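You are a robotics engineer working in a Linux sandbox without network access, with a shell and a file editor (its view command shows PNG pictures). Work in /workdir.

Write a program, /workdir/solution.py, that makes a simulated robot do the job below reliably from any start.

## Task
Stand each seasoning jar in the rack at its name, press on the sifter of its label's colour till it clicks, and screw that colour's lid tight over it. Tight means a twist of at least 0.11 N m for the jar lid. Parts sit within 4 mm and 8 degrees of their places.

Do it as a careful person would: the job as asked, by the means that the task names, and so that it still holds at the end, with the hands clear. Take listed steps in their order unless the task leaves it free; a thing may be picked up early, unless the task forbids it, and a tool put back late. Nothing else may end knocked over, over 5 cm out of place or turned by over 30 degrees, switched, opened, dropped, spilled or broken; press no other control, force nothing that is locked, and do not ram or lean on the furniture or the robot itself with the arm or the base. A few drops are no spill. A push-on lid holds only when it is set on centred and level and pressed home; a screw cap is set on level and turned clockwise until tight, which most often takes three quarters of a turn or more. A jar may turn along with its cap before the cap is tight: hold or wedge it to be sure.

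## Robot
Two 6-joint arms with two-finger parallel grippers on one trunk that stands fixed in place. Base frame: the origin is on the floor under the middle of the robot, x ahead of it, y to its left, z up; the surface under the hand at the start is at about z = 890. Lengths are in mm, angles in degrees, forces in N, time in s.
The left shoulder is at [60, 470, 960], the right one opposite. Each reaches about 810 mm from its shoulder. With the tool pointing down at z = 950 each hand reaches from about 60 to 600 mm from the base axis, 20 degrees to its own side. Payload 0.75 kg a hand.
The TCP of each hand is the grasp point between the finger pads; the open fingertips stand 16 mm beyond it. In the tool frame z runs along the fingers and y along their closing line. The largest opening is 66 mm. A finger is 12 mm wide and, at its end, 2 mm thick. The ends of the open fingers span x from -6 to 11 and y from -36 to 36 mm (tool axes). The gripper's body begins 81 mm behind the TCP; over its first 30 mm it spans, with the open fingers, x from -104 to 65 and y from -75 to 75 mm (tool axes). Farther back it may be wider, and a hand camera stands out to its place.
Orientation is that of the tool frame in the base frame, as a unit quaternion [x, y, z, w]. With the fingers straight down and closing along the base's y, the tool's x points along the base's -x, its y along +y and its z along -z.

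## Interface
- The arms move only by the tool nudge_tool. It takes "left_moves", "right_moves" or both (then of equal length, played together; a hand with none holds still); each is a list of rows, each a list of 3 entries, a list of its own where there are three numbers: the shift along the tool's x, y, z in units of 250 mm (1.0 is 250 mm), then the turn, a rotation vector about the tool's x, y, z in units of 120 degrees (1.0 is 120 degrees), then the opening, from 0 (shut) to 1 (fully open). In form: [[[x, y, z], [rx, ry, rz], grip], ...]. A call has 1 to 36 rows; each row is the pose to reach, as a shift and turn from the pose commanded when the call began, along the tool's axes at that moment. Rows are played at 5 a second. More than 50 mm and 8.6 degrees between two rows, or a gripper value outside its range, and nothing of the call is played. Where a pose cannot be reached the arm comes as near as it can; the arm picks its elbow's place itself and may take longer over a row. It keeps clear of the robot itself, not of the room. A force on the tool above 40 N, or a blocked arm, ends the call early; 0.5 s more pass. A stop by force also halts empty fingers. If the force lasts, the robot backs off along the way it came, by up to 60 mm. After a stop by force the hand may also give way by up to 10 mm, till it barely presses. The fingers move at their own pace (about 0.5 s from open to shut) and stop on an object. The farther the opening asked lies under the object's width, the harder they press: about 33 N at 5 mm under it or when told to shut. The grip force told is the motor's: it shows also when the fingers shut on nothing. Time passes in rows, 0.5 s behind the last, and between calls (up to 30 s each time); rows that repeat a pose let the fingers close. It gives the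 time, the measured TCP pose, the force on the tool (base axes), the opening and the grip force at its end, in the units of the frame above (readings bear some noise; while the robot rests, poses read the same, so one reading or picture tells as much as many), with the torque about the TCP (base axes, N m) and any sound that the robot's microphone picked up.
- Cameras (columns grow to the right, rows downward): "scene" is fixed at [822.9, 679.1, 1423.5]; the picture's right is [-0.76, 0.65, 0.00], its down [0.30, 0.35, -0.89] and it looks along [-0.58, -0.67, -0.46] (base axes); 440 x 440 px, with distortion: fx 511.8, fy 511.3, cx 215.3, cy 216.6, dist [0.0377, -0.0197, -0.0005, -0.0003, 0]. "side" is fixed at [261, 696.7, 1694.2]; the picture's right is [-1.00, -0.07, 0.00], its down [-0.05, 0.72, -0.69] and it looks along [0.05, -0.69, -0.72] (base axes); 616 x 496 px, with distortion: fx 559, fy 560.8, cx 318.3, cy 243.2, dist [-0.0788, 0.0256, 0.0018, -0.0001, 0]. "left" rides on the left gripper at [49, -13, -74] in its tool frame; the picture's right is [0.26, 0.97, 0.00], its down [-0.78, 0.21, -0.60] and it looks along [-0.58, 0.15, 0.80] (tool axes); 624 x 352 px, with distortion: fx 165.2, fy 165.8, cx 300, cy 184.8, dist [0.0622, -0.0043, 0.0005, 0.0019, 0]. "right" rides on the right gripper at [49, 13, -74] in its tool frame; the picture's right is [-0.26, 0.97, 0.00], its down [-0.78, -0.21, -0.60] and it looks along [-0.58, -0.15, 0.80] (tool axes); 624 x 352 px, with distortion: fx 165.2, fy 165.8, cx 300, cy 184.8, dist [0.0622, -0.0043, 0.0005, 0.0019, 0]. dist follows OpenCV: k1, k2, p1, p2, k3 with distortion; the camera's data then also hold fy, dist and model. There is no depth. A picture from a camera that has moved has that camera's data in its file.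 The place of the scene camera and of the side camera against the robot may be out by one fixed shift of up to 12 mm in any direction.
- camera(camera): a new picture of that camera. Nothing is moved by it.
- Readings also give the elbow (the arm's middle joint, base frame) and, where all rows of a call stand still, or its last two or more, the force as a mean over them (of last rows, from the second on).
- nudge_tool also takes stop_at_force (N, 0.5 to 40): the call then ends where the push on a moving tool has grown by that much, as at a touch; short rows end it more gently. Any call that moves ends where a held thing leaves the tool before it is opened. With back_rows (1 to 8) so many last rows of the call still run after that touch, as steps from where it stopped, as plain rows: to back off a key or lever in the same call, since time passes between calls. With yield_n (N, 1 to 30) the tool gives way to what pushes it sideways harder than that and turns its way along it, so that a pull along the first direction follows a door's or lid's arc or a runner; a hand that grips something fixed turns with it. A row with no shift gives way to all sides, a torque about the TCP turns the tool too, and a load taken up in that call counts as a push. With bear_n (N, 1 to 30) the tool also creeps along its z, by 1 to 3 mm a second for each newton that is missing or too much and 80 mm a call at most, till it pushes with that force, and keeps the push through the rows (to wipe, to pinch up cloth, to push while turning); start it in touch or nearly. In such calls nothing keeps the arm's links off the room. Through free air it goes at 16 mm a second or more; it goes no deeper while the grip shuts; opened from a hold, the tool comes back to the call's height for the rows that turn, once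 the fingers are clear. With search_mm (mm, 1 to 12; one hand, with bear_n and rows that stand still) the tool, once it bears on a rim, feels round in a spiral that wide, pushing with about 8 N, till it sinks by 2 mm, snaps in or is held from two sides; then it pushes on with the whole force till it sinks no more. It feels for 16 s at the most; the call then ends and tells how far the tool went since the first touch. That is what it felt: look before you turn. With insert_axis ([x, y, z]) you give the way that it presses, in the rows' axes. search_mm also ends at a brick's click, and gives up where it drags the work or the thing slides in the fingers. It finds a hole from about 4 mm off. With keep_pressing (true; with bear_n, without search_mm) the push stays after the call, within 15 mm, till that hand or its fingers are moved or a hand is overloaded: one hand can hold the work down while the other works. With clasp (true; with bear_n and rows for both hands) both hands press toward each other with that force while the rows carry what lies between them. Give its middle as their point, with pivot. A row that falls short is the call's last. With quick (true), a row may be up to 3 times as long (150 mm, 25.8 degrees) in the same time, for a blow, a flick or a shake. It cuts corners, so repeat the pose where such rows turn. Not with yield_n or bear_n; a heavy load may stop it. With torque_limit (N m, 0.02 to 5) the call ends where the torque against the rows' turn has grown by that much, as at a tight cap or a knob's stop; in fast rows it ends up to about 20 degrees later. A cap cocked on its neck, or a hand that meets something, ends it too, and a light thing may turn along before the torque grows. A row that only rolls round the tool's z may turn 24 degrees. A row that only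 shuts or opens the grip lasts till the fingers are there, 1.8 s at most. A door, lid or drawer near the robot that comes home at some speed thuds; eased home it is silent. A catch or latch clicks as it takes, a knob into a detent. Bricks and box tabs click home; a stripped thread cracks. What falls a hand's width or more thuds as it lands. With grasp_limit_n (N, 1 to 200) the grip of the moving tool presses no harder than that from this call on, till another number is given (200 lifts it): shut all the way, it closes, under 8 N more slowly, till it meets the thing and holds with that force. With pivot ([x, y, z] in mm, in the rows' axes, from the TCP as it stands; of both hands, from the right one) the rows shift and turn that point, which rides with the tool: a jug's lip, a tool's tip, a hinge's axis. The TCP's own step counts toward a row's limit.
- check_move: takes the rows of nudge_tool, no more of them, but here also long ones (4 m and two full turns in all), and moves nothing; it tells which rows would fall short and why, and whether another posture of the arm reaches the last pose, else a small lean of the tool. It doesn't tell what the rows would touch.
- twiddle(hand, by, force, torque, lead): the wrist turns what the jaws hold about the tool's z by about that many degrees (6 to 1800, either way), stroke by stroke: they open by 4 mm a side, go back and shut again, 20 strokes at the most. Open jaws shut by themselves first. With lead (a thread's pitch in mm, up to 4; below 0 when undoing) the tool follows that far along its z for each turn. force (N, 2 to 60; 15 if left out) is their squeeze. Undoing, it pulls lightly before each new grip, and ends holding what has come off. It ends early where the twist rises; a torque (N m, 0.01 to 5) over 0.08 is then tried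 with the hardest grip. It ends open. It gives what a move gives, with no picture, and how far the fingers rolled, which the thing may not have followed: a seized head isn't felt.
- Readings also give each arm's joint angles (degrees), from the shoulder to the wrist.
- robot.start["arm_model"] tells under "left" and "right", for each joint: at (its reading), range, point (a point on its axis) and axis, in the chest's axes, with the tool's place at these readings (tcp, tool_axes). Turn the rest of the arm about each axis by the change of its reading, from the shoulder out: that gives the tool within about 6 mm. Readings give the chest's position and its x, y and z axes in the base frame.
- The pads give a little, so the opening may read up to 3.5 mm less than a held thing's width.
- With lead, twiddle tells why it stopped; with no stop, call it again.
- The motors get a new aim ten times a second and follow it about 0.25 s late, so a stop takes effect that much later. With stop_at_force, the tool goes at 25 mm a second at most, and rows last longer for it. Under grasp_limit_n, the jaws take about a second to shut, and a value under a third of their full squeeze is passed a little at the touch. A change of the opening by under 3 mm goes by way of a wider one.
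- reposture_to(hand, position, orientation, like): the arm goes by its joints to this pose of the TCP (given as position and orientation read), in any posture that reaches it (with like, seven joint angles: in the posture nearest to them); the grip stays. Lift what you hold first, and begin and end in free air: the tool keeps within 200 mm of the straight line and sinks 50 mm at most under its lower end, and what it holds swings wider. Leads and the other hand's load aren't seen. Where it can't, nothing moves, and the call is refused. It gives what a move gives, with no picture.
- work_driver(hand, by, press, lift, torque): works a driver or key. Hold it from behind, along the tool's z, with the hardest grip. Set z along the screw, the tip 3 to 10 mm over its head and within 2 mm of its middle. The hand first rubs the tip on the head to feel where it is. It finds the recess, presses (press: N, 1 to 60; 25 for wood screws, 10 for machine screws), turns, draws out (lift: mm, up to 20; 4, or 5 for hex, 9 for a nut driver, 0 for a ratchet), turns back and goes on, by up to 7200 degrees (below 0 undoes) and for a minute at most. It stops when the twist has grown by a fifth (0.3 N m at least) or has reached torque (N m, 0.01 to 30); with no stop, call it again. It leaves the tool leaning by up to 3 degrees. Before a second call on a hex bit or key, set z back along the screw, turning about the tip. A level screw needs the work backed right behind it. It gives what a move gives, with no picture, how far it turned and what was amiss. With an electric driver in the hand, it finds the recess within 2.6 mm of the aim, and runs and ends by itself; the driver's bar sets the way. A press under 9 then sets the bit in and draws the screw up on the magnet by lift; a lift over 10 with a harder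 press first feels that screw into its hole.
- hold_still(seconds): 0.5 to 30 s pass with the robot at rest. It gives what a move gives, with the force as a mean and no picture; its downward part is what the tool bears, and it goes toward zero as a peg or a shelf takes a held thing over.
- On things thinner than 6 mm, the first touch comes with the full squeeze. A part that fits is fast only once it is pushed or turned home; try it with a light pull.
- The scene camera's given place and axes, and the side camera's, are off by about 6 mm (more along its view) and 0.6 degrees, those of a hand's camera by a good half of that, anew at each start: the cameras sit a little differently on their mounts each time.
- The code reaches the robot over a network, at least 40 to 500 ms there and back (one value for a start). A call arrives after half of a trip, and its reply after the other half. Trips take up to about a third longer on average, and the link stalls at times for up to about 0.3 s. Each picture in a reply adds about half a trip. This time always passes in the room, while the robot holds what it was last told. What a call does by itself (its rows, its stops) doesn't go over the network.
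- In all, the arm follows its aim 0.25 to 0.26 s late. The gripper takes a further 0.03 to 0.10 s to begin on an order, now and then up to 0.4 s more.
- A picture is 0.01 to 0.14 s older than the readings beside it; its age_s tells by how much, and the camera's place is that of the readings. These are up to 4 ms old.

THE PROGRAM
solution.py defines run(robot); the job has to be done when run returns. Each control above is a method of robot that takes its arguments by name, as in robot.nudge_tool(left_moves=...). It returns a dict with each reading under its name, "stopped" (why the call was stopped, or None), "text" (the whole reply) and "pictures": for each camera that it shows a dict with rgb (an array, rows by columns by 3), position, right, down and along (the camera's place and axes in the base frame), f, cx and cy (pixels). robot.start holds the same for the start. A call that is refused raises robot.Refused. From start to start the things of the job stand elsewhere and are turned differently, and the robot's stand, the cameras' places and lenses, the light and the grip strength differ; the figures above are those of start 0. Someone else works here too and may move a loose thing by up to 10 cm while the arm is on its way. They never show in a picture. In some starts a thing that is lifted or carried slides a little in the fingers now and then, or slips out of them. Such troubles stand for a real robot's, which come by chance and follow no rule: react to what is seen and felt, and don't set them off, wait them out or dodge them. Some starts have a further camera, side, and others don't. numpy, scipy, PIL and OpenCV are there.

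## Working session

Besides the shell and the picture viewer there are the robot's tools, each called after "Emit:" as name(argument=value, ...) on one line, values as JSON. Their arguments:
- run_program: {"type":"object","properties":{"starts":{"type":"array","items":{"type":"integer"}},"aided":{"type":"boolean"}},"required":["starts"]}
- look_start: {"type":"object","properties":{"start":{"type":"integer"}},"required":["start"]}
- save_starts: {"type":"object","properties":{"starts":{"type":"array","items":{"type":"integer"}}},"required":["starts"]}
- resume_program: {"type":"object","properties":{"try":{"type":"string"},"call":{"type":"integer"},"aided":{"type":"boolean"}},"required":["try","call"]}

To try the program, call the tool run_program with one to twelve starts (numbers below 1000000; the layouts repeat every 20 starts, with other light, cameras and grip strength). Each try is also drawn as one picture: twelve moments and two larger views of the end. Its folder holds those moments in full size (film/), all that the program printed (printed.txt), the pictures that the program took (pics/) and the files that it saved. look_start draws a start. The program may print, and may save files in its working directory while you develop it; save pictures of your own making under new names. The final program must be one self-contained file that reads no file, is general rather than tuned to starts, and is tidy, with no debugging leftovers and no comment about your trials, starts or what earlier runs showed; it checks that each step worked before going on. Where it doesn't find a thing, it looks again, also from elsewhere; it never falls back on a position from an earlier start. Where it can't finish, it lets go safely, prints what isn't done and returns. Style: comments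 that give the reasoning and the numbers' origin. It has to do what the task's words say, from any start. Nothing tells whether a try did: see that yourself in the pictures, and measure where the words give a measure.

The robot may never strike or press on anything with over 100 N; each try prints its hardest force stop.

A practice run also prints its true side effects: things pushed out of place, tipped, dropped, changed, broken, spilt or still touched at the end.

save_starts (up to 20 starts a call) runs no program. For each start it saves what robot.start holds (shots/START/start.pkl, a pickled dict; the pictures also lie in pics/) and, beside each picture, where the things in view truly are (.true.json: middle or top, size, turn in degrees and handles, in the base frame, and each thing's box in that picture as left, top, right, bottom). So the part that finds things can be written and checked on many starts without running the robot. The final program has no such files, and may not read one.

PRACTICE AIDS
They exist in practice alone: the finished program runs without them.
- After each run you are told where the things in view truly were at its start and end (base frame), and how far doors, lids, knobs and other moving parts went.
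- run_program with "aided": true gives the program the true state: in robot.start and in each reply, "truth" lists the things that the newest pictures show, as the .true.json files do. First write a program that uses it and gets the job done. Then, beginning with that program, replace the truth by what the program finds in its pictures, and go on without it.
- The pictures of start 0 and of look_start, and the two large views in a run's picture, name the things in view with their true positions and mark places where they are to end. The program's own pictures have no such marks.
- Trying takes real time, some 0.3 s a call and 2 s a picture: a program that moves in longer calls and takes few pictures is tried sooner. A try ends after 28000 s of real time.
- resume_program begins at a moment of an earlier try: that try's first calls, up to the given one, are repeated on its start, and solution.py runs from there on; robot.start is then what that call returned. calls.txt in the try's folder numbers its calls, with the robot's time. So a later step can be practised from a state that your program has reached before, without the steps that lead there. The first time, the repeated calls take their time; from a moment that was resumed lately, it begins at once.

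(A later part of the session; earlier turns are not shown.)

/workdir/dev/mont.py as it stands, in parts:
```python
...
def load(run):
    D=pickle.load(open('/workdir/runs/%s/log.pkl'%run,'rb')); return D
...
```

Emit:
run_program(starts=[148,151,152,153,154,155], aided=true)

```text
start 148: the program ran to its end; ended at 564 s after 258 calls; force stops 0; side effects: sj jar1 is still touched; picture: runs/020_start148/film.png
truly, at the start (base frame, mm): seasoning rack middle [513.0, 37.0, 904.0], turned 90.0 degrees; chilli jar middle [544.0, 249.0, 929.0], turned 67.0 degrees; sesame jar middle [438.0, 391.0, 929.0], turned -108.0 degrees; seaweed jar middle [542.0, 354.0, 929.0], turned -18.0 degrees; sea salt jar middle [461.0, 227.0, 929.0], turned 87.0 degrees; jar sifter middle [411.0, 24.0, 896.0], turned -90.0 degrees; jar lid middle [411.0, -363.0, 904.0], turned -57.0 degrees; jar sifter middle [393.0, 173.0, 896.0], turned 113.0 degrees; jar lid middle [467.0, -179.0, 904.0], turned -58.0 degrees; jar sifter middle [411.0, -87.0, 896.0], turned -46.0 degrees; jar lid middle [386.0, -161.0, 904.0], turned 115.0 degrees; jar sifter middle [417.0, 82.0, 896.0], turned 122.0 degrees; jar lid middle [567.0, -235.0, 904.0], turned 132.0 degrees; kitchen scale tare button middle [654.0, 5.0, 909.0], slid to -0.0 (shut 0.0, open 2.0); cereal bowl middle [690.0, -130.0, 921.0], turned -90.0 degrees; teaspoon middle [620.0, 300.0, 897.0], turned -90.0 degrees
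truly, at the end (base frame, mm): seasoning rack middle [513.0, 37.0, 904.0], turned 90.0 degrees; chilli jar middle [505.0, -70.0, 939.0], turned 1.0 degrees; sesame jar middle [412.0, 333.0, 929.0], turned 5.0 degrees; seaweed jar middle [542.0, 354.0, 929.0], turned -18.0 degrees; sea salt jar middle [461.0, 227.0, 929.0], turned 87.0 degrees; jar sifter middle [407.0, 49.0, 896.0], turned -88.0 degrees; jar lid middle [411.0, -363.0, 904.0], turned -57.0 degrees; jar sifter middle [393.0, 173.0, 896.0], turned 113.0 degrees; jar lid middle [467.0, -179.0, 904.0], turned -58.0 degrees; jar sifter middle [411.0, -87.0, 896.0], turned -46.0 degrees; jar lid middle [386.0, -161.0, 904.0], turned 115.0 degrees; jar sifter middle [417.0, 85.0, 896.0], turned 121.0 degrees; jar lid middle [567.0, -235.0, 904.0], turned 132.0 degrees; teaspoon middle [620.0, 300.0, 897.0], turned -90.0 degrees; kettle switch middle [713.0, 263.0, 928.0], turned to 0.0 degrees (shut 0.0, open 14.0); kettle base middle [810.0, 318.0, 901.0], turned -90.0 degrees
truly, parts that move: kitchen scale tare button slides from 0 (shut) to 2 (open) mm: -0 at the start, -0 to -0 on the way, -0 at the end; kettle switch turns from 0 (shut) to 14 (open) degrees: 0 at the start, 0 to 0 on the way, 0 at the end; kettle lid turns from 0 (shut) to 82 (open) degrees: -0 at the start, -0 to -0 on the way, -0 at the end; cutlery drawer slides from 0 (shut) to 420 (open) mm: 0 at the start, 0 to 0 on the way, 0 at the end
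 rack jar yellow - there is no room to put the yellow jar down
258 rack jar yellow - there is no room to put the yellow jar down
258 rack jar yellow - there is no room to put the yellow jar down
258 rack jar green - there is no room to put the yellow jar down
258 rack jar green - there is no room to put the yellow jar down
258 rack jar green - there is no room to put the yellow jar down
258 rack jar green - there is no room to put the yellow jar down
258 rack jar blue - there is no room to put the yellow jar down
258 rack jar blue - there is no room to put the yellow jar down
258 rack jar blue - there is no room to put the yellow jar down
258 rack jar blue - there is no room to put the yellow jar down
258 rack jar yellow - there is no room to put the yellow jar down
258 rack jar yellow - there is no room to put the yellow jar down
258 rack jar yellow - there is no room to put the yellow jar down
258 rack jar yellow - there is no room to put the yellow jar down
258 rack jar green - there is no room to put the yellow jar down
258 rack jar green - there is no room to put the yellow jar down
258 rack jar green - there is no room to put the yellow jar down
258 rack jar green - there is no room to put the yellow jar down
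258 rack jar blue - there is no room to put the yellow jar down
258 rack jar blue - there is no room to put the yellow jar down
258 rack jar blue - there is no room to put the yellow jar down
258 rack jar blue - there is no room to put the yellow jar down
Not done: the yellow jar is not in the rack; any later step on it is left out.
Not done: the green jar is not in the rack; any later step on it is left out.
Not done: the blue jar is not in the rack; any later step on it is left out.
258  skip red - there is no room to put the yellow jar down
258  skip red - there is no room to put the yellow jar down
258  skip red - there is no room to put the yellow jar down
258  skip red - there is no room to put the yellow jar down
258  skip red - there is no room to put the yellow jar down
258  skip red - there is no room to put the yellow jar down
258  skip red - there is no room to put the yellow jar down
258  skip red - there is no room to put the yellow jar down
Not done: the red jar has no sifter; any later step on it is left out.
258 withdraw - there is no room to put the yellow jar down
258 withdraw - there is no room to put the yellow jar down
cpu 50
wall {'nudge_tool': array([ 164.  ,  466.72, 1533.  ]), 'camera': array([ 94.  , 147.38,   0.  ])}

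start 151: the program ran to its end; ended at 133 s after 73 calls; force stops 0; side effects: sj jar3 is still touched; picture: runs/020_start151/film.png
truly, at the start (base frame, mm): seasoning rack middle [546.0, 92.0, 904.0], turned -90.0 degrees; chilli jar middle [507.0, 297.0, 929.0], turned -15.0 degrees; sesame jar middle [394.0, 447.0, 929.0], turned -11.0 degrees; seaweed jar middle [563.0, 424.0, 929.0], turned 98.0 degrees; sea salt jar middle [422.0, 365.0, 929.0], turned -104.0 degrees; jar sifter middle [456.0, 93.0, 896.0], turned -121.0 degrees; jar lid middle [552.0, -295.0, 904.0], turned -98.0 degrees; jar sifter middle [414.0, 265.0, 896.0], turned -21.0 degrees; jar lid middle [557.0, -105.0, 904.0], turned -80.0 degrees; jar sifter middle [430.0, -5.0, 896.0], turned 92.0 degrees; jar lid middle [466.0, -136.0, 904.0], turned -82.0 degrees; jar sifter middle [437.0, 192.0, 896.0], turned -79.0 degrees; jar lid middle [545.0, -205.0, 904.0], turned 176.0 degrees; teaspoon middle [620.0, 350.0, 897.0], turned -90.0 degrees; kitchen scale tare button middle [654.0, 55.0, 909.0], slid to -0.0 (shut 0.0, open 2.0)
truly, at the end (base frame, mm): seasoning rack middle [546.0, 92.0, 904.0], turned -90.0 degrees; chilli jar middle [507.0, 297.0, 929.0], turned -15.0 degrees; sesame jar middle [394.0, 447.0, 929.0], turned -11.0 degrees; seaweed jar middle [563.0, 424.0, 929.0], turned 98.0 degrees; sea salt jar middle [535.0, 4.0, 972.0], turned -171.0 degrees; jar sifter middle [456.0, 93.0, 896.0], turned -121.0 degrees; jar lid middle [552.0, -295.0, 904.0], turned -98.0 degrees; jar sifter middle [414.0, 265.0, 896.0], turned -21.0 degrees; jar lid middle [557.0, -105.0, 904.0], turned -80.0 degrees; jar sifter middle [430.0, -5.0, 896.0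], turned 92.0 degrees; jar lid middle [466.0, -136.0, 904.0], turned -82.0 degrees; jar sifter middle [437.0, 192.0, 896.0], turned -79.0 degrees; jar lid middle [545.0, -205.0, 904.0], turned 176.0 degrees; kitchen scale tare button middle [654.0, 55.0, 909.0], slid to -0.0 (shut 0.0, open 2.0); cereal bowl middle [690.0, -80.0, 921.0], turned -90.0 degrees; kitchen scale middle [740.0, 110.0, 899.0], turned -90.0 degrees
truly, parts that move: kitchen scale tare button slides from 0 (shut) to 2 (open) mm: -0 at the start, -0 to -0 on the way, -0 at the end; kettle switch turns from 0 (shut) to 14 (open) degrees: 0 at the start, 0 to 0 on the way, 0 at the end; kettle lid turns from 0 (shut) to 82 (open) degrees: -0 at the start, -0 to -0 on the way, -0 at the end
49 rack jar blue - the blue jar left the fingers
73 rack jar blue - there is no room to put the blue jar down
73 rack jar blue - there is no room to put the blue jar down
73 rack jar blue - there is no room to put the blue jar down
73 rack jar green - there is no room to put the blue jar down
73 rack jar green - there is no room to put the blue jar down
73 rack jar green - there is no room to put the blue jar down
73 rack jar green - there is no room to put the blue jar down
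73 rack jar yellow - there is no room to put the blue jar down
73 rack jar yellow - there is no room to put the blue jar down
73 rack jar yellow - there is no room to put the blue jar down
73 rack jar yellow - there is no room to put the blue jar down
73 rack jar red - there is no room to put the blue jar down
73 rack jar red - there is no room to put the blue jar down
73 rack jar red - there is no room to put the blue jar down
73 rack jar red - there is no room to put the blue jar down
73 rack jar blue - there is no room to put the blue jar down
73 rack jar blue - there is no room to put the blue jar down
73 rack jar blue - there is no room to put the blue jar down
73 rack jar blue - there is no room to put the blue jar down
73 rack jar green - there is no room to put the blue jar down
73 rack jar green - there is no room to put the blue jar down
73 rack jar green - there is no room to put the blue jar down
73 rack jar green - there is no room to put the blue jar down
73 rack jar yellow - there is no room to put the blue jar down
73 rack jar yellow - there is no room to put the blue jar down
73 rack jar yellow - there is no room to put the blue jar down
73 rack jar yellow - there is no room to put the blue jar down
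73 rack jar red - there is no room to put the blue jar down
73 rack jar red - there is no room to put the blue jar down
73 rack jar red - there is no room to put the blue jar down
73 rack jar red - there is no room to put the blue jar down
Not done: the blue jar is not in the rack; any later step on it is left out.
Not done: the green jar is not in the rack; any later step on it is left out.
Not done: the yellow jar is not in the rack; any later step on it is left out.
Not done: the red jar is not in the rack; any later step on it is left out.
73 withdraw - there is no room to put the blue jar down
73 withdraw - there is no room to put the blue jar down
cpu 13
wall {'nudge_tool': array([ 45.  , 117.94, 460.  ]), 'camera': array([28.  , 41.69,  0.  ])}

start 152: the program ran to its end; ended at 547 s after 286 calls; force stops 0; side effects: none; picture: runs/020_start152/film.png
truly, at the start (base frame, mm): seasoning rack middle [530.0, 63.0, 904.0], turned -90.0 degrees; chilli jar middle [558.0, 287.0, 929.0], turned -146.0 degrees; sesame jar middle [463.0, 321.0, 929.0], turned 126.0 degrees; seaweed jar middle [551.0, 409.0, 929.0], turned 32.0 degrees; sea salt jar middle [440.0, 241.0, 929.0], turned 127.0 degrees; jar sifter middle [406.0, 36.0, 896.0], turned -82.0 degrees; jar lid middle [444.0, -341.0, 904.0], turned -64.0 degrees; jar sifter middle [435.0, 149.0, 896.0], turned -96.0 degrees; jar lid middle [505.0, -149.0, 904.0], turned 123.0 degrees; jar sifter middle [441.0, -38.0, 896.0], turned -72.0 degrees; jar lid middle [403.0, -108.0, 904.0], turned -172.0 degrees; jar sifter middle [420.0, 90.0, 896.0], turned -91.0 degrees; jar lid middle [447.0, -233.0, 904.0], turned -18.0 degrees; teaspoon middle [620.0, 300.0, 897.0], turned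 -90.0 degrees; kitchen scale tare button middle [654.0, 5.0, 909.0], slid to -0.0 (shut 0.0, open 2.0)
truly, at the end (base frame, mm): seasoning rack middle [530.0, 63.0, 904.0], turned -90.0 degrees; chilli jar middle [558.0, 287.0, 929.0], turned -146.0 degrees; sesame jar middle [518.0, 159.0, 957.0], turned 99.0 degrees; seaweed jar middle [539.0, 26.0, 939.0], turned -89.0 degrees; sea salt jar middle [539.0, -44.0, 939.0], turned 90.0 degrees; jar sifter middle [406.0, 36.0, 896.0], turned -82.0 degrees; jar lid middle [444.0, -341.0, 904.0], turned -64.0 degrees; jar sifter middle [435.0, 149.0, 896.0], turned -96.0 degrees; jar lid middle [505.0, -149.0, 904.0], turned 123.0 degrees; jar sifter middle [441.0, -38.0, 896.0], turned -72.0 degrees; jar lid middle [403.0, -108.0, 904.0], turned -172.0 degrees; jar sifter middle [420.0, 90.0, 896.0], turned -91.0 degrees; jar lid middle [447.0, -233.0, 904.0], turned -18.0 degrees; teaspoon middle [620.0, 300.0, 897.0], turned -90.0 degrees; mug middle [680.0, -330.0, 937.0], turned 110.0 degrees; kettle switch middle [714.0, 262.0, 928.0], turned to 0.0 degrees (shut 0.0, open 14.0)
truly, parts that move: kitchen scale tare button slides from 0 (shut) to 2 (open) mm: -0 at the start, -0 to -0 on the way, -0 at the end; kettle switch turns from 0 (shut) to 14 (open) degrees: 0 at the start, 0 to 0 on the way, 0 at the end; kettle lid turns from 0 (shut) to 82 (open) degrees: -0 at the start, -0 to -0 on the way, -0 at the end
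48 rack jar blue - the blue jar left the fingers
132 rack jar green - the green jar left the fingers
250 rack jar yellow - the yellow jar left the fingers
265 rack jar yellow - the fallen yellow jar is not where it was thought to be
275 rack jar yellow - the fallen yellow jar is not where it was thought to be
285 rack jar yellow - the fallen yellow jar is not where it was thought to be
skip red
skip yellow
cpu 38
wall {'nudge_tool': array([ 193.  ,  487.16, 1520.  ]), 'camera': array([ 93.  , 134.56,   0.  ])}

start 153: the program ran to its end; ended at 559 s after 282 calls; force stops 0; side effects: none; picture: runs/020_start153/film.png
truly, at the start (base frame, mm): seasoning rack middle [414.0, 49.0, 904.0], turned -95.0 degrees; chilli jar middle [419.0, 281.0, 929.0], turned 52.0 degrees; sesame jar middle [314.0, 400.0, 929.0], turned 109.0 degrees; seaweed jar middle [404.0, 402.0, 929.0], turned -39.0 degrees; sea salt jar middle [310.0, 284.0, 929.0], turned 113.0 degrees; jar sifter middle [315.0, 16.0, 896.0], turned -92.0 degrees; jar lid middle [310.0, -274.0, 904.0], turned -30.0 degrees; jar sifter middle [314.0, 206.0, 896.0], turned 58.0 degrees; jar lid middle [468.0, -185.0, 904.0], turned -140.0 degrees; jar sifter middle [302.0, -64.0, 896.0], turned -66.0 degrees; jar lid middle [319.0, -151.0, 904.0], turned -101.0 degrees; jar sifter middle [306.0, 115.0, 896.0], turned -79.0 degrees; jar lid middle [459.0, -269.0, 904.0], turned -133.0 degrees; kitchen scale tare button middle [554.0, 5.0, 909.0], slid to -0.0 (shut 0.0, open 2.0); teaspoon middle [520.0, 300.0, 897.0], turned -90.0 degrees; cereal bowl middle [590.0, -130.0, 921.0], turned -90.0 degrees
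truly, at the end (base frame, mm): seasoning rack middle [414.0, 49.0, 904.0], turned -95.0 degrees; chilli jar middle [420.0, 281.0, 929.0], turned 52.0 degrees; sesame jar middle [422.0, 101.0, 957.0], turned 86.0 degrees; seaweed jar middle [387.0, 245.0, 912.0], turned 154.0 degrees; sea salt jar middle [412.0, -60.0, 939.0], turned -5.0 degrees; jar sifter middle [331.0, -11.0, 896.0], turned -95.0 degrees; jar lid middle [310.0, -274.0, 904.0], turned -30.0 degrees; jar sifter middle [314.0, 206.0, 896.0], turned 58.0 degrees; jar lid middle [468.0, -185.0, 904.0], turned -140.0 degrees; jar sifter middle [302.0, -64.0, 896.0], turned -66.0 degrees; jar lid middle [319.0, -151.0, 904.0], turned -101.0 degrees; jar sifter middle [294.0, 130.0, 896.0], turned -68.0 degrees; jar lid middle [459.0, -269.0, 904.0], turned -133.0 degrees; teaspoon middle [520.0, 300.0, 897.0], turned -90.0 degrees; mug middle [580.0, -330.0, 937.0], turned 110.0 degrees; kettle switch middle [614.0, 262.0, 928.0], turned to 0.0 degrees (shut 0.0, open 14.0)
truly, parts that move: kitchen scale tare button slides from 0 (shut) to 2 (open) mm: -0 at the start, -0 to -0 on the way, -0 at the end; kettle switch turns from 0 (shut) to 14 (open) degrees: 0 at the start, 0 to 0 on the way, 0 at the end; kettle lid turns from 0 (shut) to 82 (open) degrees: -0 at the start, -0 to -0 on the way, -0 at the end
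50 rack jar blue - the blue jar left the fingers
135 rack jar blue - the blue jar is not where it was thought to be
190 rack jar green - the green jar left the fingers
215 rack jar green - the green jar left the fingers
228 rack jar green - no hand can take the fallen green jar
232 rack jar green - no hand can take the fallen green jar
246 rack jar yellow - the yellow jar left the fingers
261 rack jar yellow - the fallen yellow jar is not where it was thought to be
271 rack jar yellow - the fallen yellow jar is not where it was thought to be
281 rack jar yellow - the fallen yellow jar is not where it was thought to be
skip red
skip green
skip yellow
cpu 65
wall {'nudge_tool': array([ 179.  ,  516.59, 1793.  ]), 'camera': array([103.  , 133.28,   0.  ])}

start 154: the program ran to its end; ended at 520 s after 291 calls; force stops 0; side effects: none; picture: runs/020_start154/film.png
truly, at the start (base frame, mm): seasoning rack middle [428.0, 24.0, 904.0], turned -97.0 degrees; chilli jar middle [447.0, 235.0, 929.0], turned 57.0 degrees; sesame jar middle [352.0, 358.0, 929.0], turned -102.0 degrees; seaweed jar middle [462.0, 360.0, 929.0], turned 87.0 degrees; sea salt jar middle [349.0, 226.0, 929.0], turned -95.0 degrees; jar sifter middle [297.0, -85.0, 896.0], turned -131.0 degrees; jar lid middle [317.0, -370.0, 904.0], turned 47.0 degrees; jar sifter middle [320.0, 139.0, 896.0], turned -105.0 degrees; jar lid middle [442.0, -238.0, 904.0], turned -150.0 degrees; jar sifter middle [291.0, -161.0, 896.0], turned 177.0 degrees; jar lid middle [357.0, -184.0, 904.0], turned 82.0 degrees; jar sifter middle [310.0, 67.0, 896.0], turned -119.0 degrees; jar lid middle [409.0, -379.0, 904.0], turned -152.0 degrees; cereal bowl middle [590.0, -180.0, 921.0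], turned -90.0 degrees; kitchen scale tare button middle [554.0, -45.0, 909.0], slid to -0.0 (shut 0.0, open 2.0); teaspoon middle [520.0, 250.0, 897.0], turned -90.0 degrees
truly, at the end (base frame, mm): seasoning rack middle [428.0, 24.0, 904.0], turned -97.0 degrees; chilli jar middle [447.0, 235.0, 929.0], turned 57.0 degrees; sesame jar middle [441.0, 59.0, 939.0], turned -97.0 degrees; seaweed jar middle [432.0, -13.0, 939.0], turned 173.0 degrees; sea salt jar middle [318.0, -10.0, 912.0], turned -45.0 degrees; jar sifter middle [297.0, -85.0, 896.0], turned -131.0 degrees; jar lid middle [317.0, -370.0, 904.0], turned 47.0 degrees; jar sifter middle [320.0, 139.0, 896.0], turned -105.0 degrees; jar lid middle [442.0, -238.0, 904.0], turned -150.0 degrees; jar sifter middle [291.0, -161.0, 896.0], turned 177.0 degrees; jar lid middle [357.0, -184.0, 904.0], turned 82.0 degrees; jar sifter middle [312.0, 72.0, 896.0], turned -119.0 degrees; jar lid middle [409.0, -379.0, 904.0], turned -152.0 degrees; mug middle [580.0, -380.0, 937.0], turned 110.0 degrees; teaspoon middle [520.0, 250.0, 897.0], turned -90.0 degrees; kettle switch middle [613.0, 213.0, 928.0], turned to 0.0 degrees (shut 0.0, open 14.0)
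truly, parts that move: kitchen scale tare button slides from 0 (shut) to 2 (open) mm: -0 at the start, -0 to -0 on the way, -0 at the end; kettle switch turns from 0 (shut) to 14 (open) degrees: 0 at the start, 0 to 0 on the way, 0 at the end; kettle lid turns from 0 (shut) to 82 (open) degrees: -0 at the start, -0 to -0 on the way, -0 at the end
38 rack jar blue - the blue jar is not where it was thought to be
55 rack jar blue - the blue jar left the fingers
79 rack jar blue - the fingers missed the fallen blue jar
97 rack jar blue - the fingers missed the fallen blue jar
113 rack jar green - the green jar left the fingers
200 rack jar yellow - the yellow jar left the fingers
221 rack jar yellow - the fingers missed the fallen yellow jar
skip red
skip blue
cpu 62
wall {'nudge_tool': array([ 199.  ,  485.81, 1565.  ]), 'camera': array([ 92.  , 117.83,   0.  ])}

start 155: the program ran to its end; ended at 451 s after 283 calls; force stops 0; side effects: none; picture: runs/020_start155/film.png
truly, at the start (base frame, mm): seasoning rack middle [473.0, 57.0, 904.0], turned -83.0 degrees; chilli jar middle [490.0, 281.0, 929.0], turned -150.0 degrees; sesame jar middle [425.0, 353.0, 929.0], turned -6.0 degrees; seaweed jar middle [495.0, 386.0, 929.0], turned -21.0 degrees; sea salt jar middle [406.0, 255.0, 929.0], turned -139.0 degrees; jar sifter middle [348.0, -40.0, 896.0], turned -54.0 degrees; jar lid middle [399.0, -292.0, 904.0], turned -74.0 degrees; jar sifter middle [310.0, 156.0, 896.0], turned -136.0 degrees; jar lid middle [511.0, -158.0, 904.0], turned -112.0 degrees; jar sifter middle [342.0, -123.0, 896.0], turned -2.0 degrees; jar lid middle [387.0, -194.0, 904.0], turned -144.0 degrees; jar sifter middle [354.0, 61.0, 896.0], turned -119.0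 degrees; jar lid middle [477.0, -299.0, 904.0], turned -149.0 degrees; kitchen scale tare button middle [604.0, 5.0, 909.0], slid to -0.0 (shut 0.0, open 2.0); cereal bowl middle [640.0, -130.0, 921.0], turned -90.0 degrees; teaspoon middle [570.0, 300.0, 897.0], turned -90.0 degrees
truly, at the end (base frame, mm): seasoning rack middle [473.0, 57.0, 904.0], turned -83.0 degrees; chilli jar middle [495.0, 287.0, 929.0], turned -163.0 degrees; sesame jar middle [475.0, 94.0, 939.0], turned -83.0 degrees; seaweed jar middle [485.0, 23.0, 939.0], turned -173.0 degrees; sea salt jar middle [494.0, -48.0, 939.0], turned -172.0 degrees; jar sifter middle [348.0, -40.0, 896.0], turned -54.0 degrees; jar lid middle [399.0, -292.0, 904.0], turned -74.0 degrees; jar sifter middle [310.0, 156.0, 896.0], turned -136.0 degrees; jar lid middle [511.0, -158.0, 904.0], turned -112.0 degrees; jar sifter middle [342.0, -123.0, 896.0], turned -2.0 degrees; jar lid middle [387.0, -194.0, 904.0], turned -144.0 degrees; jar sifter middle [354.0, 61.0, 896.0], turned -119.0 degrees; jar lid middle [477.0, -299.0, 904.0], turned -149.0 degrees; teaspoon middle [570.0, 300.0, 897.0], turned -90.0 degrees; mug middle [630.0, -330.0, 937.0], turned 110.0 degrees; kettle switch middle [664.0, 262.0, 928.0], turned to 0.0 degrees (shut 0.0, open 14.0)
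truly, parts that move: kitchen scale tare button slides from 0 (shut) to 2 (open) mm: -0 at the start, -0 to -0 on the way, -0 at the end; kettle switch turns from 0 (shut) to 14 (open) degrees: 0 at the start, 0 to 0 on the way, 0 at the end; kettle lid turns from 0 (shut) to 82 (open) degrees: -0 at the start, -0 to -0 on the way, -0 at the end
48 rack jar blue - the blue jar left the fingers
127 rack jar green - the green jar left the fingers
192 rack jar yellow - the yellow jar left the fingers
209 rack jar yellow - the yellow jar left the fingers
skip red
cpu 34
wall {'nudge_tool': array([ 193.  ,  417.91, 1370.  ]), 'camera': array([ 90.  , 110.68,   0.  ])}
```

```bash
cd /workdir; t(){ echo "#### $1"; awk -v a=$2 -v b=$3 '$1>=a && $1<=b' runs/020_start$1/trace.txt | cut -c1-170 | awk '!s[$0]++' | head -${4:-40}; }; grep -E "TOPPLE|TROUBLE" runs/020_start148/trace.txt | head -8;  t 148 205 258 48; t 151 58 73 20; t 152 252 266; t 153 196 228; t 154 64 80; t 154 210 222;  t 155 200 210
```

```text
63 TOPPLE (476.3 -49.6 943.9 y5.6 t0.1)
68 !!TROUBLE rack_jar the red jar left the fingers
109 !!TROUBLE rack_jar the fallen red jar is not where it was thought to be
135 !!TROUBLE rack_jar the fallen red jar left the fingers
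209 TOPPLE (448.6 303.6 916.0 y89.8 t38.0)
214 !!TROUBLE rack_jar the yellow jar left the fingers
258 !!TROUBLE rack_jar there is no room to put the yellow jar down
258 !!TROUBLE free_hands there is no room to put the yellow jar down
#### 148
205 look l gJ6/3 yJ9/10
205    at (430.5 394.3 890.0 y72.7 t0.0) e-t [-7.5  3.3  0. ] z929.0 y-108.0 t0 pinch [ 1.1  1.4 67.9]
206 settle 1.0 stretch 333
207 shut 35.6 33.1
209 look l gJ7/5 yJ9/10 | (428.7 395.4 906.1 y73.4 t0.5) e-t [-6.9  4.4 -0.9] z946.0 y-107.0 t1
209 TOPPLE (448.6 303.6 916.0 y89.8 t38.0)
214 !!TROUBLE rack_jar the yellow jar left the fingers
214 -- lose yellow jar
215 ===== rack_jar yellow time 464.5
215 -- look_at  
217 look l sR8/2 yS8/10 bS7/9 rS7/7 bJ8/10 gJ7/10 yF8/10
217 -- look_at  
219 look l sR9/3 bJ8/10 gJ7/10 yF7/10
219 -- look_at  
221 look l yS7/10 bJ7/10 gJ8/10 yF7/10
223 look l sR9/7 yS8/10 bS7/8 rS8/8 bJ7/10 gS7/10
223 -- look_at  
225 look l bJ7/10 gJ8/10 yF7/10
225 -- look_at  
227 look l gJ8/10 yF7/10
227 -- stand_up fallen yellow jar
227 -- pick left fallen yellow jar 
230 look l yS7/4 bJ8/10 gJ8/10 yF7/10
230    at (451.5 368.2 889.6 y-102.0 t1.5) e-t [-7.2  4.7 -0.4] z912.0 y73.0 t90 pinch [32.1 -0.9 68.6]
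230 settle 0.5 stretch 431
232 look l bJ8/9 gJ9/10 yF8/10
232    at (452.1 368.7 889.2 y-101.9 t1.7) e-t [-6.7  5.1 -0.8] z912.0 y73.0 t90 pinch [32.6  0.3 22.8]
232 settle 0.6 stretch 422
233 shut 45.3 32.1
235 look l bJ8/8 gJ8/10 yF4/10 | (450.4 369.3 905.0 y-99.4 t1.5) e-t [-6.8  5.7 -0.1] z927.0 y167.0 t90
236 look l bJ8/8 gJ8/10 yF8/10 | (453.8 367.6 905.0 y-99.7 t9.9) e-t [-7.   5.2 -0.4] z927.0 y167.0 t90
236 -- set_down left 
238 look l yS8/6 bJ7/2 gJ8/8 yF8/10 | (409.3 334.9 905.8 y61.0 t0.5) e-t [-6.8  4.1 -0.2] z928.0 y117.0 t91
238 settle 0.9 stretch 393
239 dip 12.8 (407.8 336.7 894.0 y61.0 t1.5) e-t [-6.8  4.3  0. ] z916.0 y17.0 t90 F [0.1, 0.4, 1.2]
240 dip 5.5 (407.4 337.2 890.2 y61.0 t2.2) e-t [-6.1  4.6  0.2] z912.0 y-32.0 t90 F [0.0, 1.7, 3.2]
241 look l yS7/2 bJ7/2 gJ8/6 yF8/10 | (406.9 337.3 890.2 y61.0 t2.1) e-t [-6.5  4.7  0.2] z912.0 y-32.0 t90
241 -- release left   
245 look l yS8/10 gJ8/10 yF7/10
245 -- stand_up fallen yellow jar
245 -- pick left fallen yellow jar 
248 look l yS5/2 bJ8/10 yF7/10
248    at (407.7 336.5 890.3 y60.9 t0.8) e-t [-6.6  4.3  0.3] z912.0 y60.0 t90 pinch [32.5 -1.1 70.4]
248 settle 0.6 stretch 427
250 look l bJ6/2 yF8/10
250    at (407.1 335.7 890.2 y60.3 t0.7) e-t [-6.6  3.8  0.2] z912.0 y60.0 t90 pinch [33.2 -0.4 23.4]
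255 settle 1.0 stretch 407
256 shut 35.6 33.1
#### 151
60 look l sR8/8 yS8/10 bS8/10 rS7/10 gS7/10 gL6/7
60 -- look_at  
62 look l sR9/5 bF5/10 rS8/10 gS7/10 gL6/10
62 -- look_at  
64 look l sR9/8 yS8/10 bS8/10 bF7/10 rS8/10 rJ5/10 yL8/10
64 -- stand_up fallen blue jar
64 -- pick left fallen blue jar 
66 look l sR9/1
66    at (522.6 34.0 954.6 y72.4 t87.3) e-t [-9.6  8.2 -1.4] z957.0 y-171.0 t0 pinch [80.8  1.  25.4]
66 settle 0.9 stretch 565
68 look l sR9/4 bF8/10 yL8/4
68    at (522.8 34.7 954.9 y2.6 t90.2) e-t [-8.4  9.  -2.2] z957.0 y-171.0 t0 pinch [34.9 -0.9 21.9]
70 settle 0.6 stretch 562
71 shut 35.4 26.8
73 look l sR9/4 bF8/10 yL7/2 | (522.1 35.0 970.6 y-20.5 t91.1) e-t [-9.   9.4 -1.8] z972.0 y-171.0 t1
73 !!TROUBLE rack_jar there is no room to put the blue jar down
73 !!TROUBLE free_hands there is no room to put the blue jar down
#### 152
253 look l sR9/6 bS7/4 yS7/4 rS7/5 yF7/10 gS7/10 gL7/10 gJ7/4 rJ6/10
253 -- look_at  
255 look l sR9/4 yS7/3 yF7/10 bJ7/3 gJ8/10 rJ5/10
255 -- look_at  
257 look l sR9/4 bS8/10 yS8/10 rS8/10 yF7/10 gJ7/10
259 look l sR9/6 bS8/10 yS8/10 rS8/10 yF6/10 gS7/10 gL7/10 gJ6/10
259 -- look_at  
261 look l sR9/3 bS8/10 yS8/10 rS4/2 yF7/10 gJ7/9
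261 -- look_at  
263 look l sR9/2 yF7/10 rJ4/10
263 -- stand_up fallen yellow jar
263 -- pick left fallen yellow jar 
265 look l sR9/4 rS7/4 gS7/10 gL7/10 gJ7/9
265 !!TROUBLE rack_jar the fallen yellow jar is not where it was thought to be
265 ===== rack_jar yellow time 478.1
265 -- look_at  
#### 153
197 look l gF6/10 yS7/9 rJ4/8
199 look l sR9/9 gF7/10 gS5/2 yS5/1 rS7/7 rJ6/7
199 -- look_at  
201 look l sR8/9 gF7/10 yS8/10 bS6/7 rJ7/10
201 -- look_at  
203 look l sR9/3 gF8/10 yJ8/10 yS7/5 rJ5/6
203 -- stand_up fallen green jar
203 -- pick left fallen green jar 
205 look l sR9/4 gF7/10 yS7/3 rJ6/7
205    at (367.0 254.7 889.4 y-76.0 t1.5) e-t [-3.7  0.2 -0.6] z912.0 y104.0 t90 pinch [33.3 -1.1 70.2]
206 settle 0.3 stretch 507
208 look l sR9/2 gF8/10 yS8/4 rJ7/6
208    at (367.1 254.6 889.5 y-75.7 t1.1) e-t [-3.6  0.3 -0.5] z912.0 y104.0 t90 pinch [30.5 -0.8 20.3]
211 settle 0.5 stretch 500
212 shut 35.7 33.4
214 look l sR9/2 gF8/10 yS8/5 rJ5/3 | (366.8 253.7 906.0 y-75.7 t1.5) e-t [-3.7  0.3 -1. ] z929.0 y175.0 t90
214 -- set_down left 
215 * None stopped in row 8 (left hand): the held thing left the tool; the commanded pose is now the measured one gap 0.0
215 !!TROUBLE rack_jar the green jar left the fingers
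215 -- lose green jar
216 ===== rack_jar green time 381.3
216 -- look_at  
218 look l sR8/1 gJ0/10 yS8/10 bS8/10 rJ5/5
218 -- look_at  
220 look l sR9/4 gF7/10 yJ8/10 rJ1/4
220 -- look_at  
222 look l sR8/9 gF7/6 yS8/10 bS8/10 rJ7/10
224 look l sR9/9 gF7/8 bJ8/10 rJ2/4
224 -- look_at  
226 look l sR8/9 gF6/6 yS8/10 bS6/6 rJ7/10
226 -- look_at  
228 look l sR9/3 gF7/10 yJ8/10 yS7/4 rJ2/4
228 -- stand_up fallen green jar
228 !!TROUBLE rack_jar no hand can take the fallen green jar
228 ===== rack_jar green time 416.3
228 -- look_at  
#### 154
64 look l sR9/10 rJ6/10 rS6/4 gS5/3 bF7/10 bS7/5 yS7/5 yJ5/3 gL7/10
64 -- look_at  
67 look r sR8/8 rS8/10 gS7/10 bF7/10 bS8/10 yS8/10 gL7/10
67 -- look_at  
69 look r sR9/8 rS8/6 bF7/10 bS7/8 yS7/10
69 -- stand_up fallen blue jar
69 -- pick right fallen blue jar 
72 look r sR9/7 rS7/4 bF7/10 bS8/9 yS7/4 gL3/1
72    at (315.7 -10.0 889.0 y-45.0 t0.7) e-t [-1.1  0.9 -1. ] z912.0 y-54.0 t90 pinch [35.2  0.1 71.3]
73 settle 0.6 stretch 486
75 look r sR9/4 rS8/4 bF8/10 bS7/2
75    at (314.2 -8.7 889.1 y-45.0 t3.0) e-t [-1.9  1.5 -1. ] z912.0 y-54.0 t90 pinch [33.9  0.3 21.3]
78 settle 0.8 stretch 473
79 shut 48.1 22.1
79 !!TROUBLE rack_jar the fingers missed the fallen blue jar
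#### 154
211 look l sR9/4 gJ7/10 bF7/9 bS7/10 yS8/10 yF7/10
211 -- look_at  
213 look l sR9/4 gJ8/10 rJ5/10 yS7/5 yF7/10
213 -- stand_up fallen yellow jar
213 -- pick left fallen yellow jar 
215 look l sR9/5 gJ8/7 rJ6/10 rS6/3 gS6/5 bF7/7 yF7/10
215    at (414.4 109.1 957.5 y-41.2 t88.2) e-t [-2.9  0.9  1.2] z957.0 y-98.0 t0 pinch [81.8 -1.9 20.4]
216 settle 0.7 stretch 533
218 look l sR9/2 rJ7/10 bF7/7 yF7/10 gL3/1
218    at (414.0 109.8 960.3 y167.3 t90.0) e-t [-3.   1.6  3.3] z957.0 y-98.0 t0 pinch [29.   2.4 20.8]
220 settle 0.5 stretch 500
221 shut 28.8 23.1
221 !!TROUBLE rack_jar the fingers missed the fallen yellow jar
222 ===== rack_jar yellow time 426.1
222 -- look_at  
#### 155
201 look l yJ8/10 rJ5/6
201    at (417.2 351.3 890.0 y85.7 t0.0) e-t [-6.8 -4.7  0. ] z929.0 y-4.0 t0 pinch [-0.5 -1.1 69.3]
201 settle 0.8 stretch 352
202 shut 35.7 24.0
204 look l yJ8/10 bS6/3 | (415.4 352.4 907.1 y86.0 t0.5) e-t [-7.4 -4.9  0.1] z946.0 y-4.0 t0
204 TOPPLE (432.8 207.1 934.6 y91.3 t0.2)
209 !!TROUBLE rack_jar the yellow jar left the fingers
209 -- lose yellow jar
210 ===== rack_jar yellow time 336.4
210 -- look_at  
```

```bash
cd /workdir && t(){ echo "#### $1"; awk -v a=$2 -v b=$3 '$1>=a && $1<=b' runs/020_start$1/trace.txt | cut -c1-170 | awk '!s[$0]++' | head -${4:-40}; }; t 148 100 136; export OMP_NUM_THREADS=1 OPENBLAS_NUM_THREADS=1; python3 - <<'EOF'
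import pickle,cv2,numpy as np
ims=[]
for run,idx in (('020_start153',(219,227)),('020_start154',(217,223)),('020_start148',(108,133))):
    D=pickle.load(open('/workdir/runs/%s/log.pkl'%run,'rb'))
    for i in idx:
        while D['log'][i][0]!='camera': i+=1
        r=D['log'][i][2]; p=list(r['pictures'].values())[0]; im=cv2.imdecode(p['png'],1)[...,::-1].copy()
        im=cv2.resize(im,None,fx=1.25,fy=1.25); cv2.putText(im,'%s %d'%(run[-3:],i+1),(3,18),0,.6,(0,255,255),2); ims.append(im)
        print(run,i+1,[(t['name'],t['centre'],t['yaw'],t.get('tilt')) for t in r['truth'] if t['name'].endswith(' jar')])
cv2.imwrite('/tmp/lean.png',np.vstack([np.hstack(ims[i:i+2]) for i in (0,2,4)]))
EOF
```

```text
#### 148
101 look r sR9/7 bS5/4 rS8/10 gS8/8 rF2/10
101 -- look_at  
103 look r sR9/7 rS7/3 bJ6/1 gS7/10 rF6/10 yL8/10 gL7/6 bL7/7
103 -- look_at  
105 look r sR9/7 rS6/3 gS7/10 rF6/10 yL8/10 gL7/10 bL6/5
105 -- look_at  
107 look r sR9/8 bS7/8 rS7/10 gS8/10 rF5/10
107 -- stand_up fallen red jar
107 -- pick right fallen red jar 
109 look r sR9/4 yS8/10 bS8/10 rS8/5 bL5/1
109 !!TROUBLE rack_jar the fallen red jar is not where it was thought to be
109 ===== rack_jar red time 232.0
109 -- look_at  
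111 look r sR8/5 yS7/9 bS8/10 rS8/10 gS8/10 rF5/10 yL8/8 bL8/10
111 -- look_at  
113 look r sR9/7 bS7/10 rS7/10 gS8/10 rF6/10
113 -- look_at  
115 look r sR9/7 bS6/4 rS8/6 bJ7/3 gS7/10 rF5/10 yL8/10 gL7/10 rL8/10 bL6/4
118 look l sR8/6 yS8/10 bS8/10 rS8/10 bJ7/10 yJ8/10
118 -- look_at  
121 look r sR9/5 yS8/10 bS8/10 rS8/10 gS8/8 rF5/10 yL8/7 bL8/10
121 -- look_at  
123 look r sR9/7 bS7/10 rS7/10 gS8/10 rF6/10
123 -- look_at  
125 look r sR9/6 rS6/3 gS7/10 rF4/10 yL8/10 gL7/10 bL6/6
125 -- look_at  
127 look r sR9/7 bS7/8 rS7/10 gS8/10 rF7/10
127 -- stand_up fallen red jar
127 -- pick right fallen red jar 
129 look r sR9/7 bJ6/4 rF7/6 yL7/2 bL8/10
129    at (453.5 -54.2 957.3 y-8.8 t91.5) e-t [-1.6  5.9 -0.3] z957.0 y5.0 t0 pinch [74.  -0.6 23.2]
129 settle 0.9 stretch 548
131 look r sR9/6 bJ6/4 rF6/10 yL8/4 bL8/10
131    at (453.5 -54.2 957.2 y41.4 t90.4) e-t [-1.6  5.8  0. ] z957.0 y5.0 t0 pinch [34.1 -1.1 22.5]
133 settle 0.9 stretch 532
134 shut 35.8 32.2
135 !!TROUBLE rack_jar the fallen red jar left the fingers
135 -- lose fallen red jar
136 ===== rack_jar red time 307.3
136 -- look_at  
020_start153 220 [('chilli jar', [420.0, 281.0, 929.0], 52.0, 0), ('sesame jar', [314.0, 400.0, 929.0], 109.0, 0), ('seaweed jar', [387.0, 245.0, 912.0], 154.0, 90), ('sea salt jar', [412.0, -60.0, 939.0], -5.0, 0)]
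020_start153 228 [('chilli jar', [420.0, 281.0, 929.0], 52.0, 0), ('sesame jar', [314.0, 400.0, 929.0], 109.0, 0), ('seaweed jar', [387.0, 245.0, 912.0], 154.0, 90), ('sea salt jar', [412.0, -60.0, 939.0], -5.0, 0)]
020_start154 218 [('chilli jar', [447.0, 235.0, 929.0], 57.0, 0), ('sesame jar', [420.0, 130.0, 957.0], -98.0, 0), ('seaweed jar', [432.0, -13.0, 939.0], 173.0, 0), ('sea salt jar', [318.0, -10.0, 912.0], -45.0, 90)]
020_start154 224 [('chilli jar', [447.0, 235.0, 929.0], 57.0, 0), ('sesame jar', [420.0, 130.0, 957.0], -98.0, 0), ('seaweed jar', [432.0, -13.0, 939.0], 173.0, 0), ('sea salt jar', [318.0, -10.0, 912.0], -45.0, 90)]
020_start148 109 [('chilli jar', [477.0, -58.0, 957.0], 5.0, 0), ('sesame jar', [438.0, 391.0, 929.0], -108.0, 0), ('seaweed jar', [542.0, 354.0, 929.0], -18.0, 0), ('sea salt jar', [461.0, 227.0, 929.0], 87.0, 0)]
020_start148 138 [('chilli jar', [408.0, -12.0, 912.0], 125.0, 90), ('sesame jar', [438.0, 391.0, 929.0], -108.0, 0), ('seaweed jar', [542.0, 354.0, 929.0], -18.0, 0), ('sea salt jar', [461.0, 227.0, 929.0], 87.0, 0)]
```

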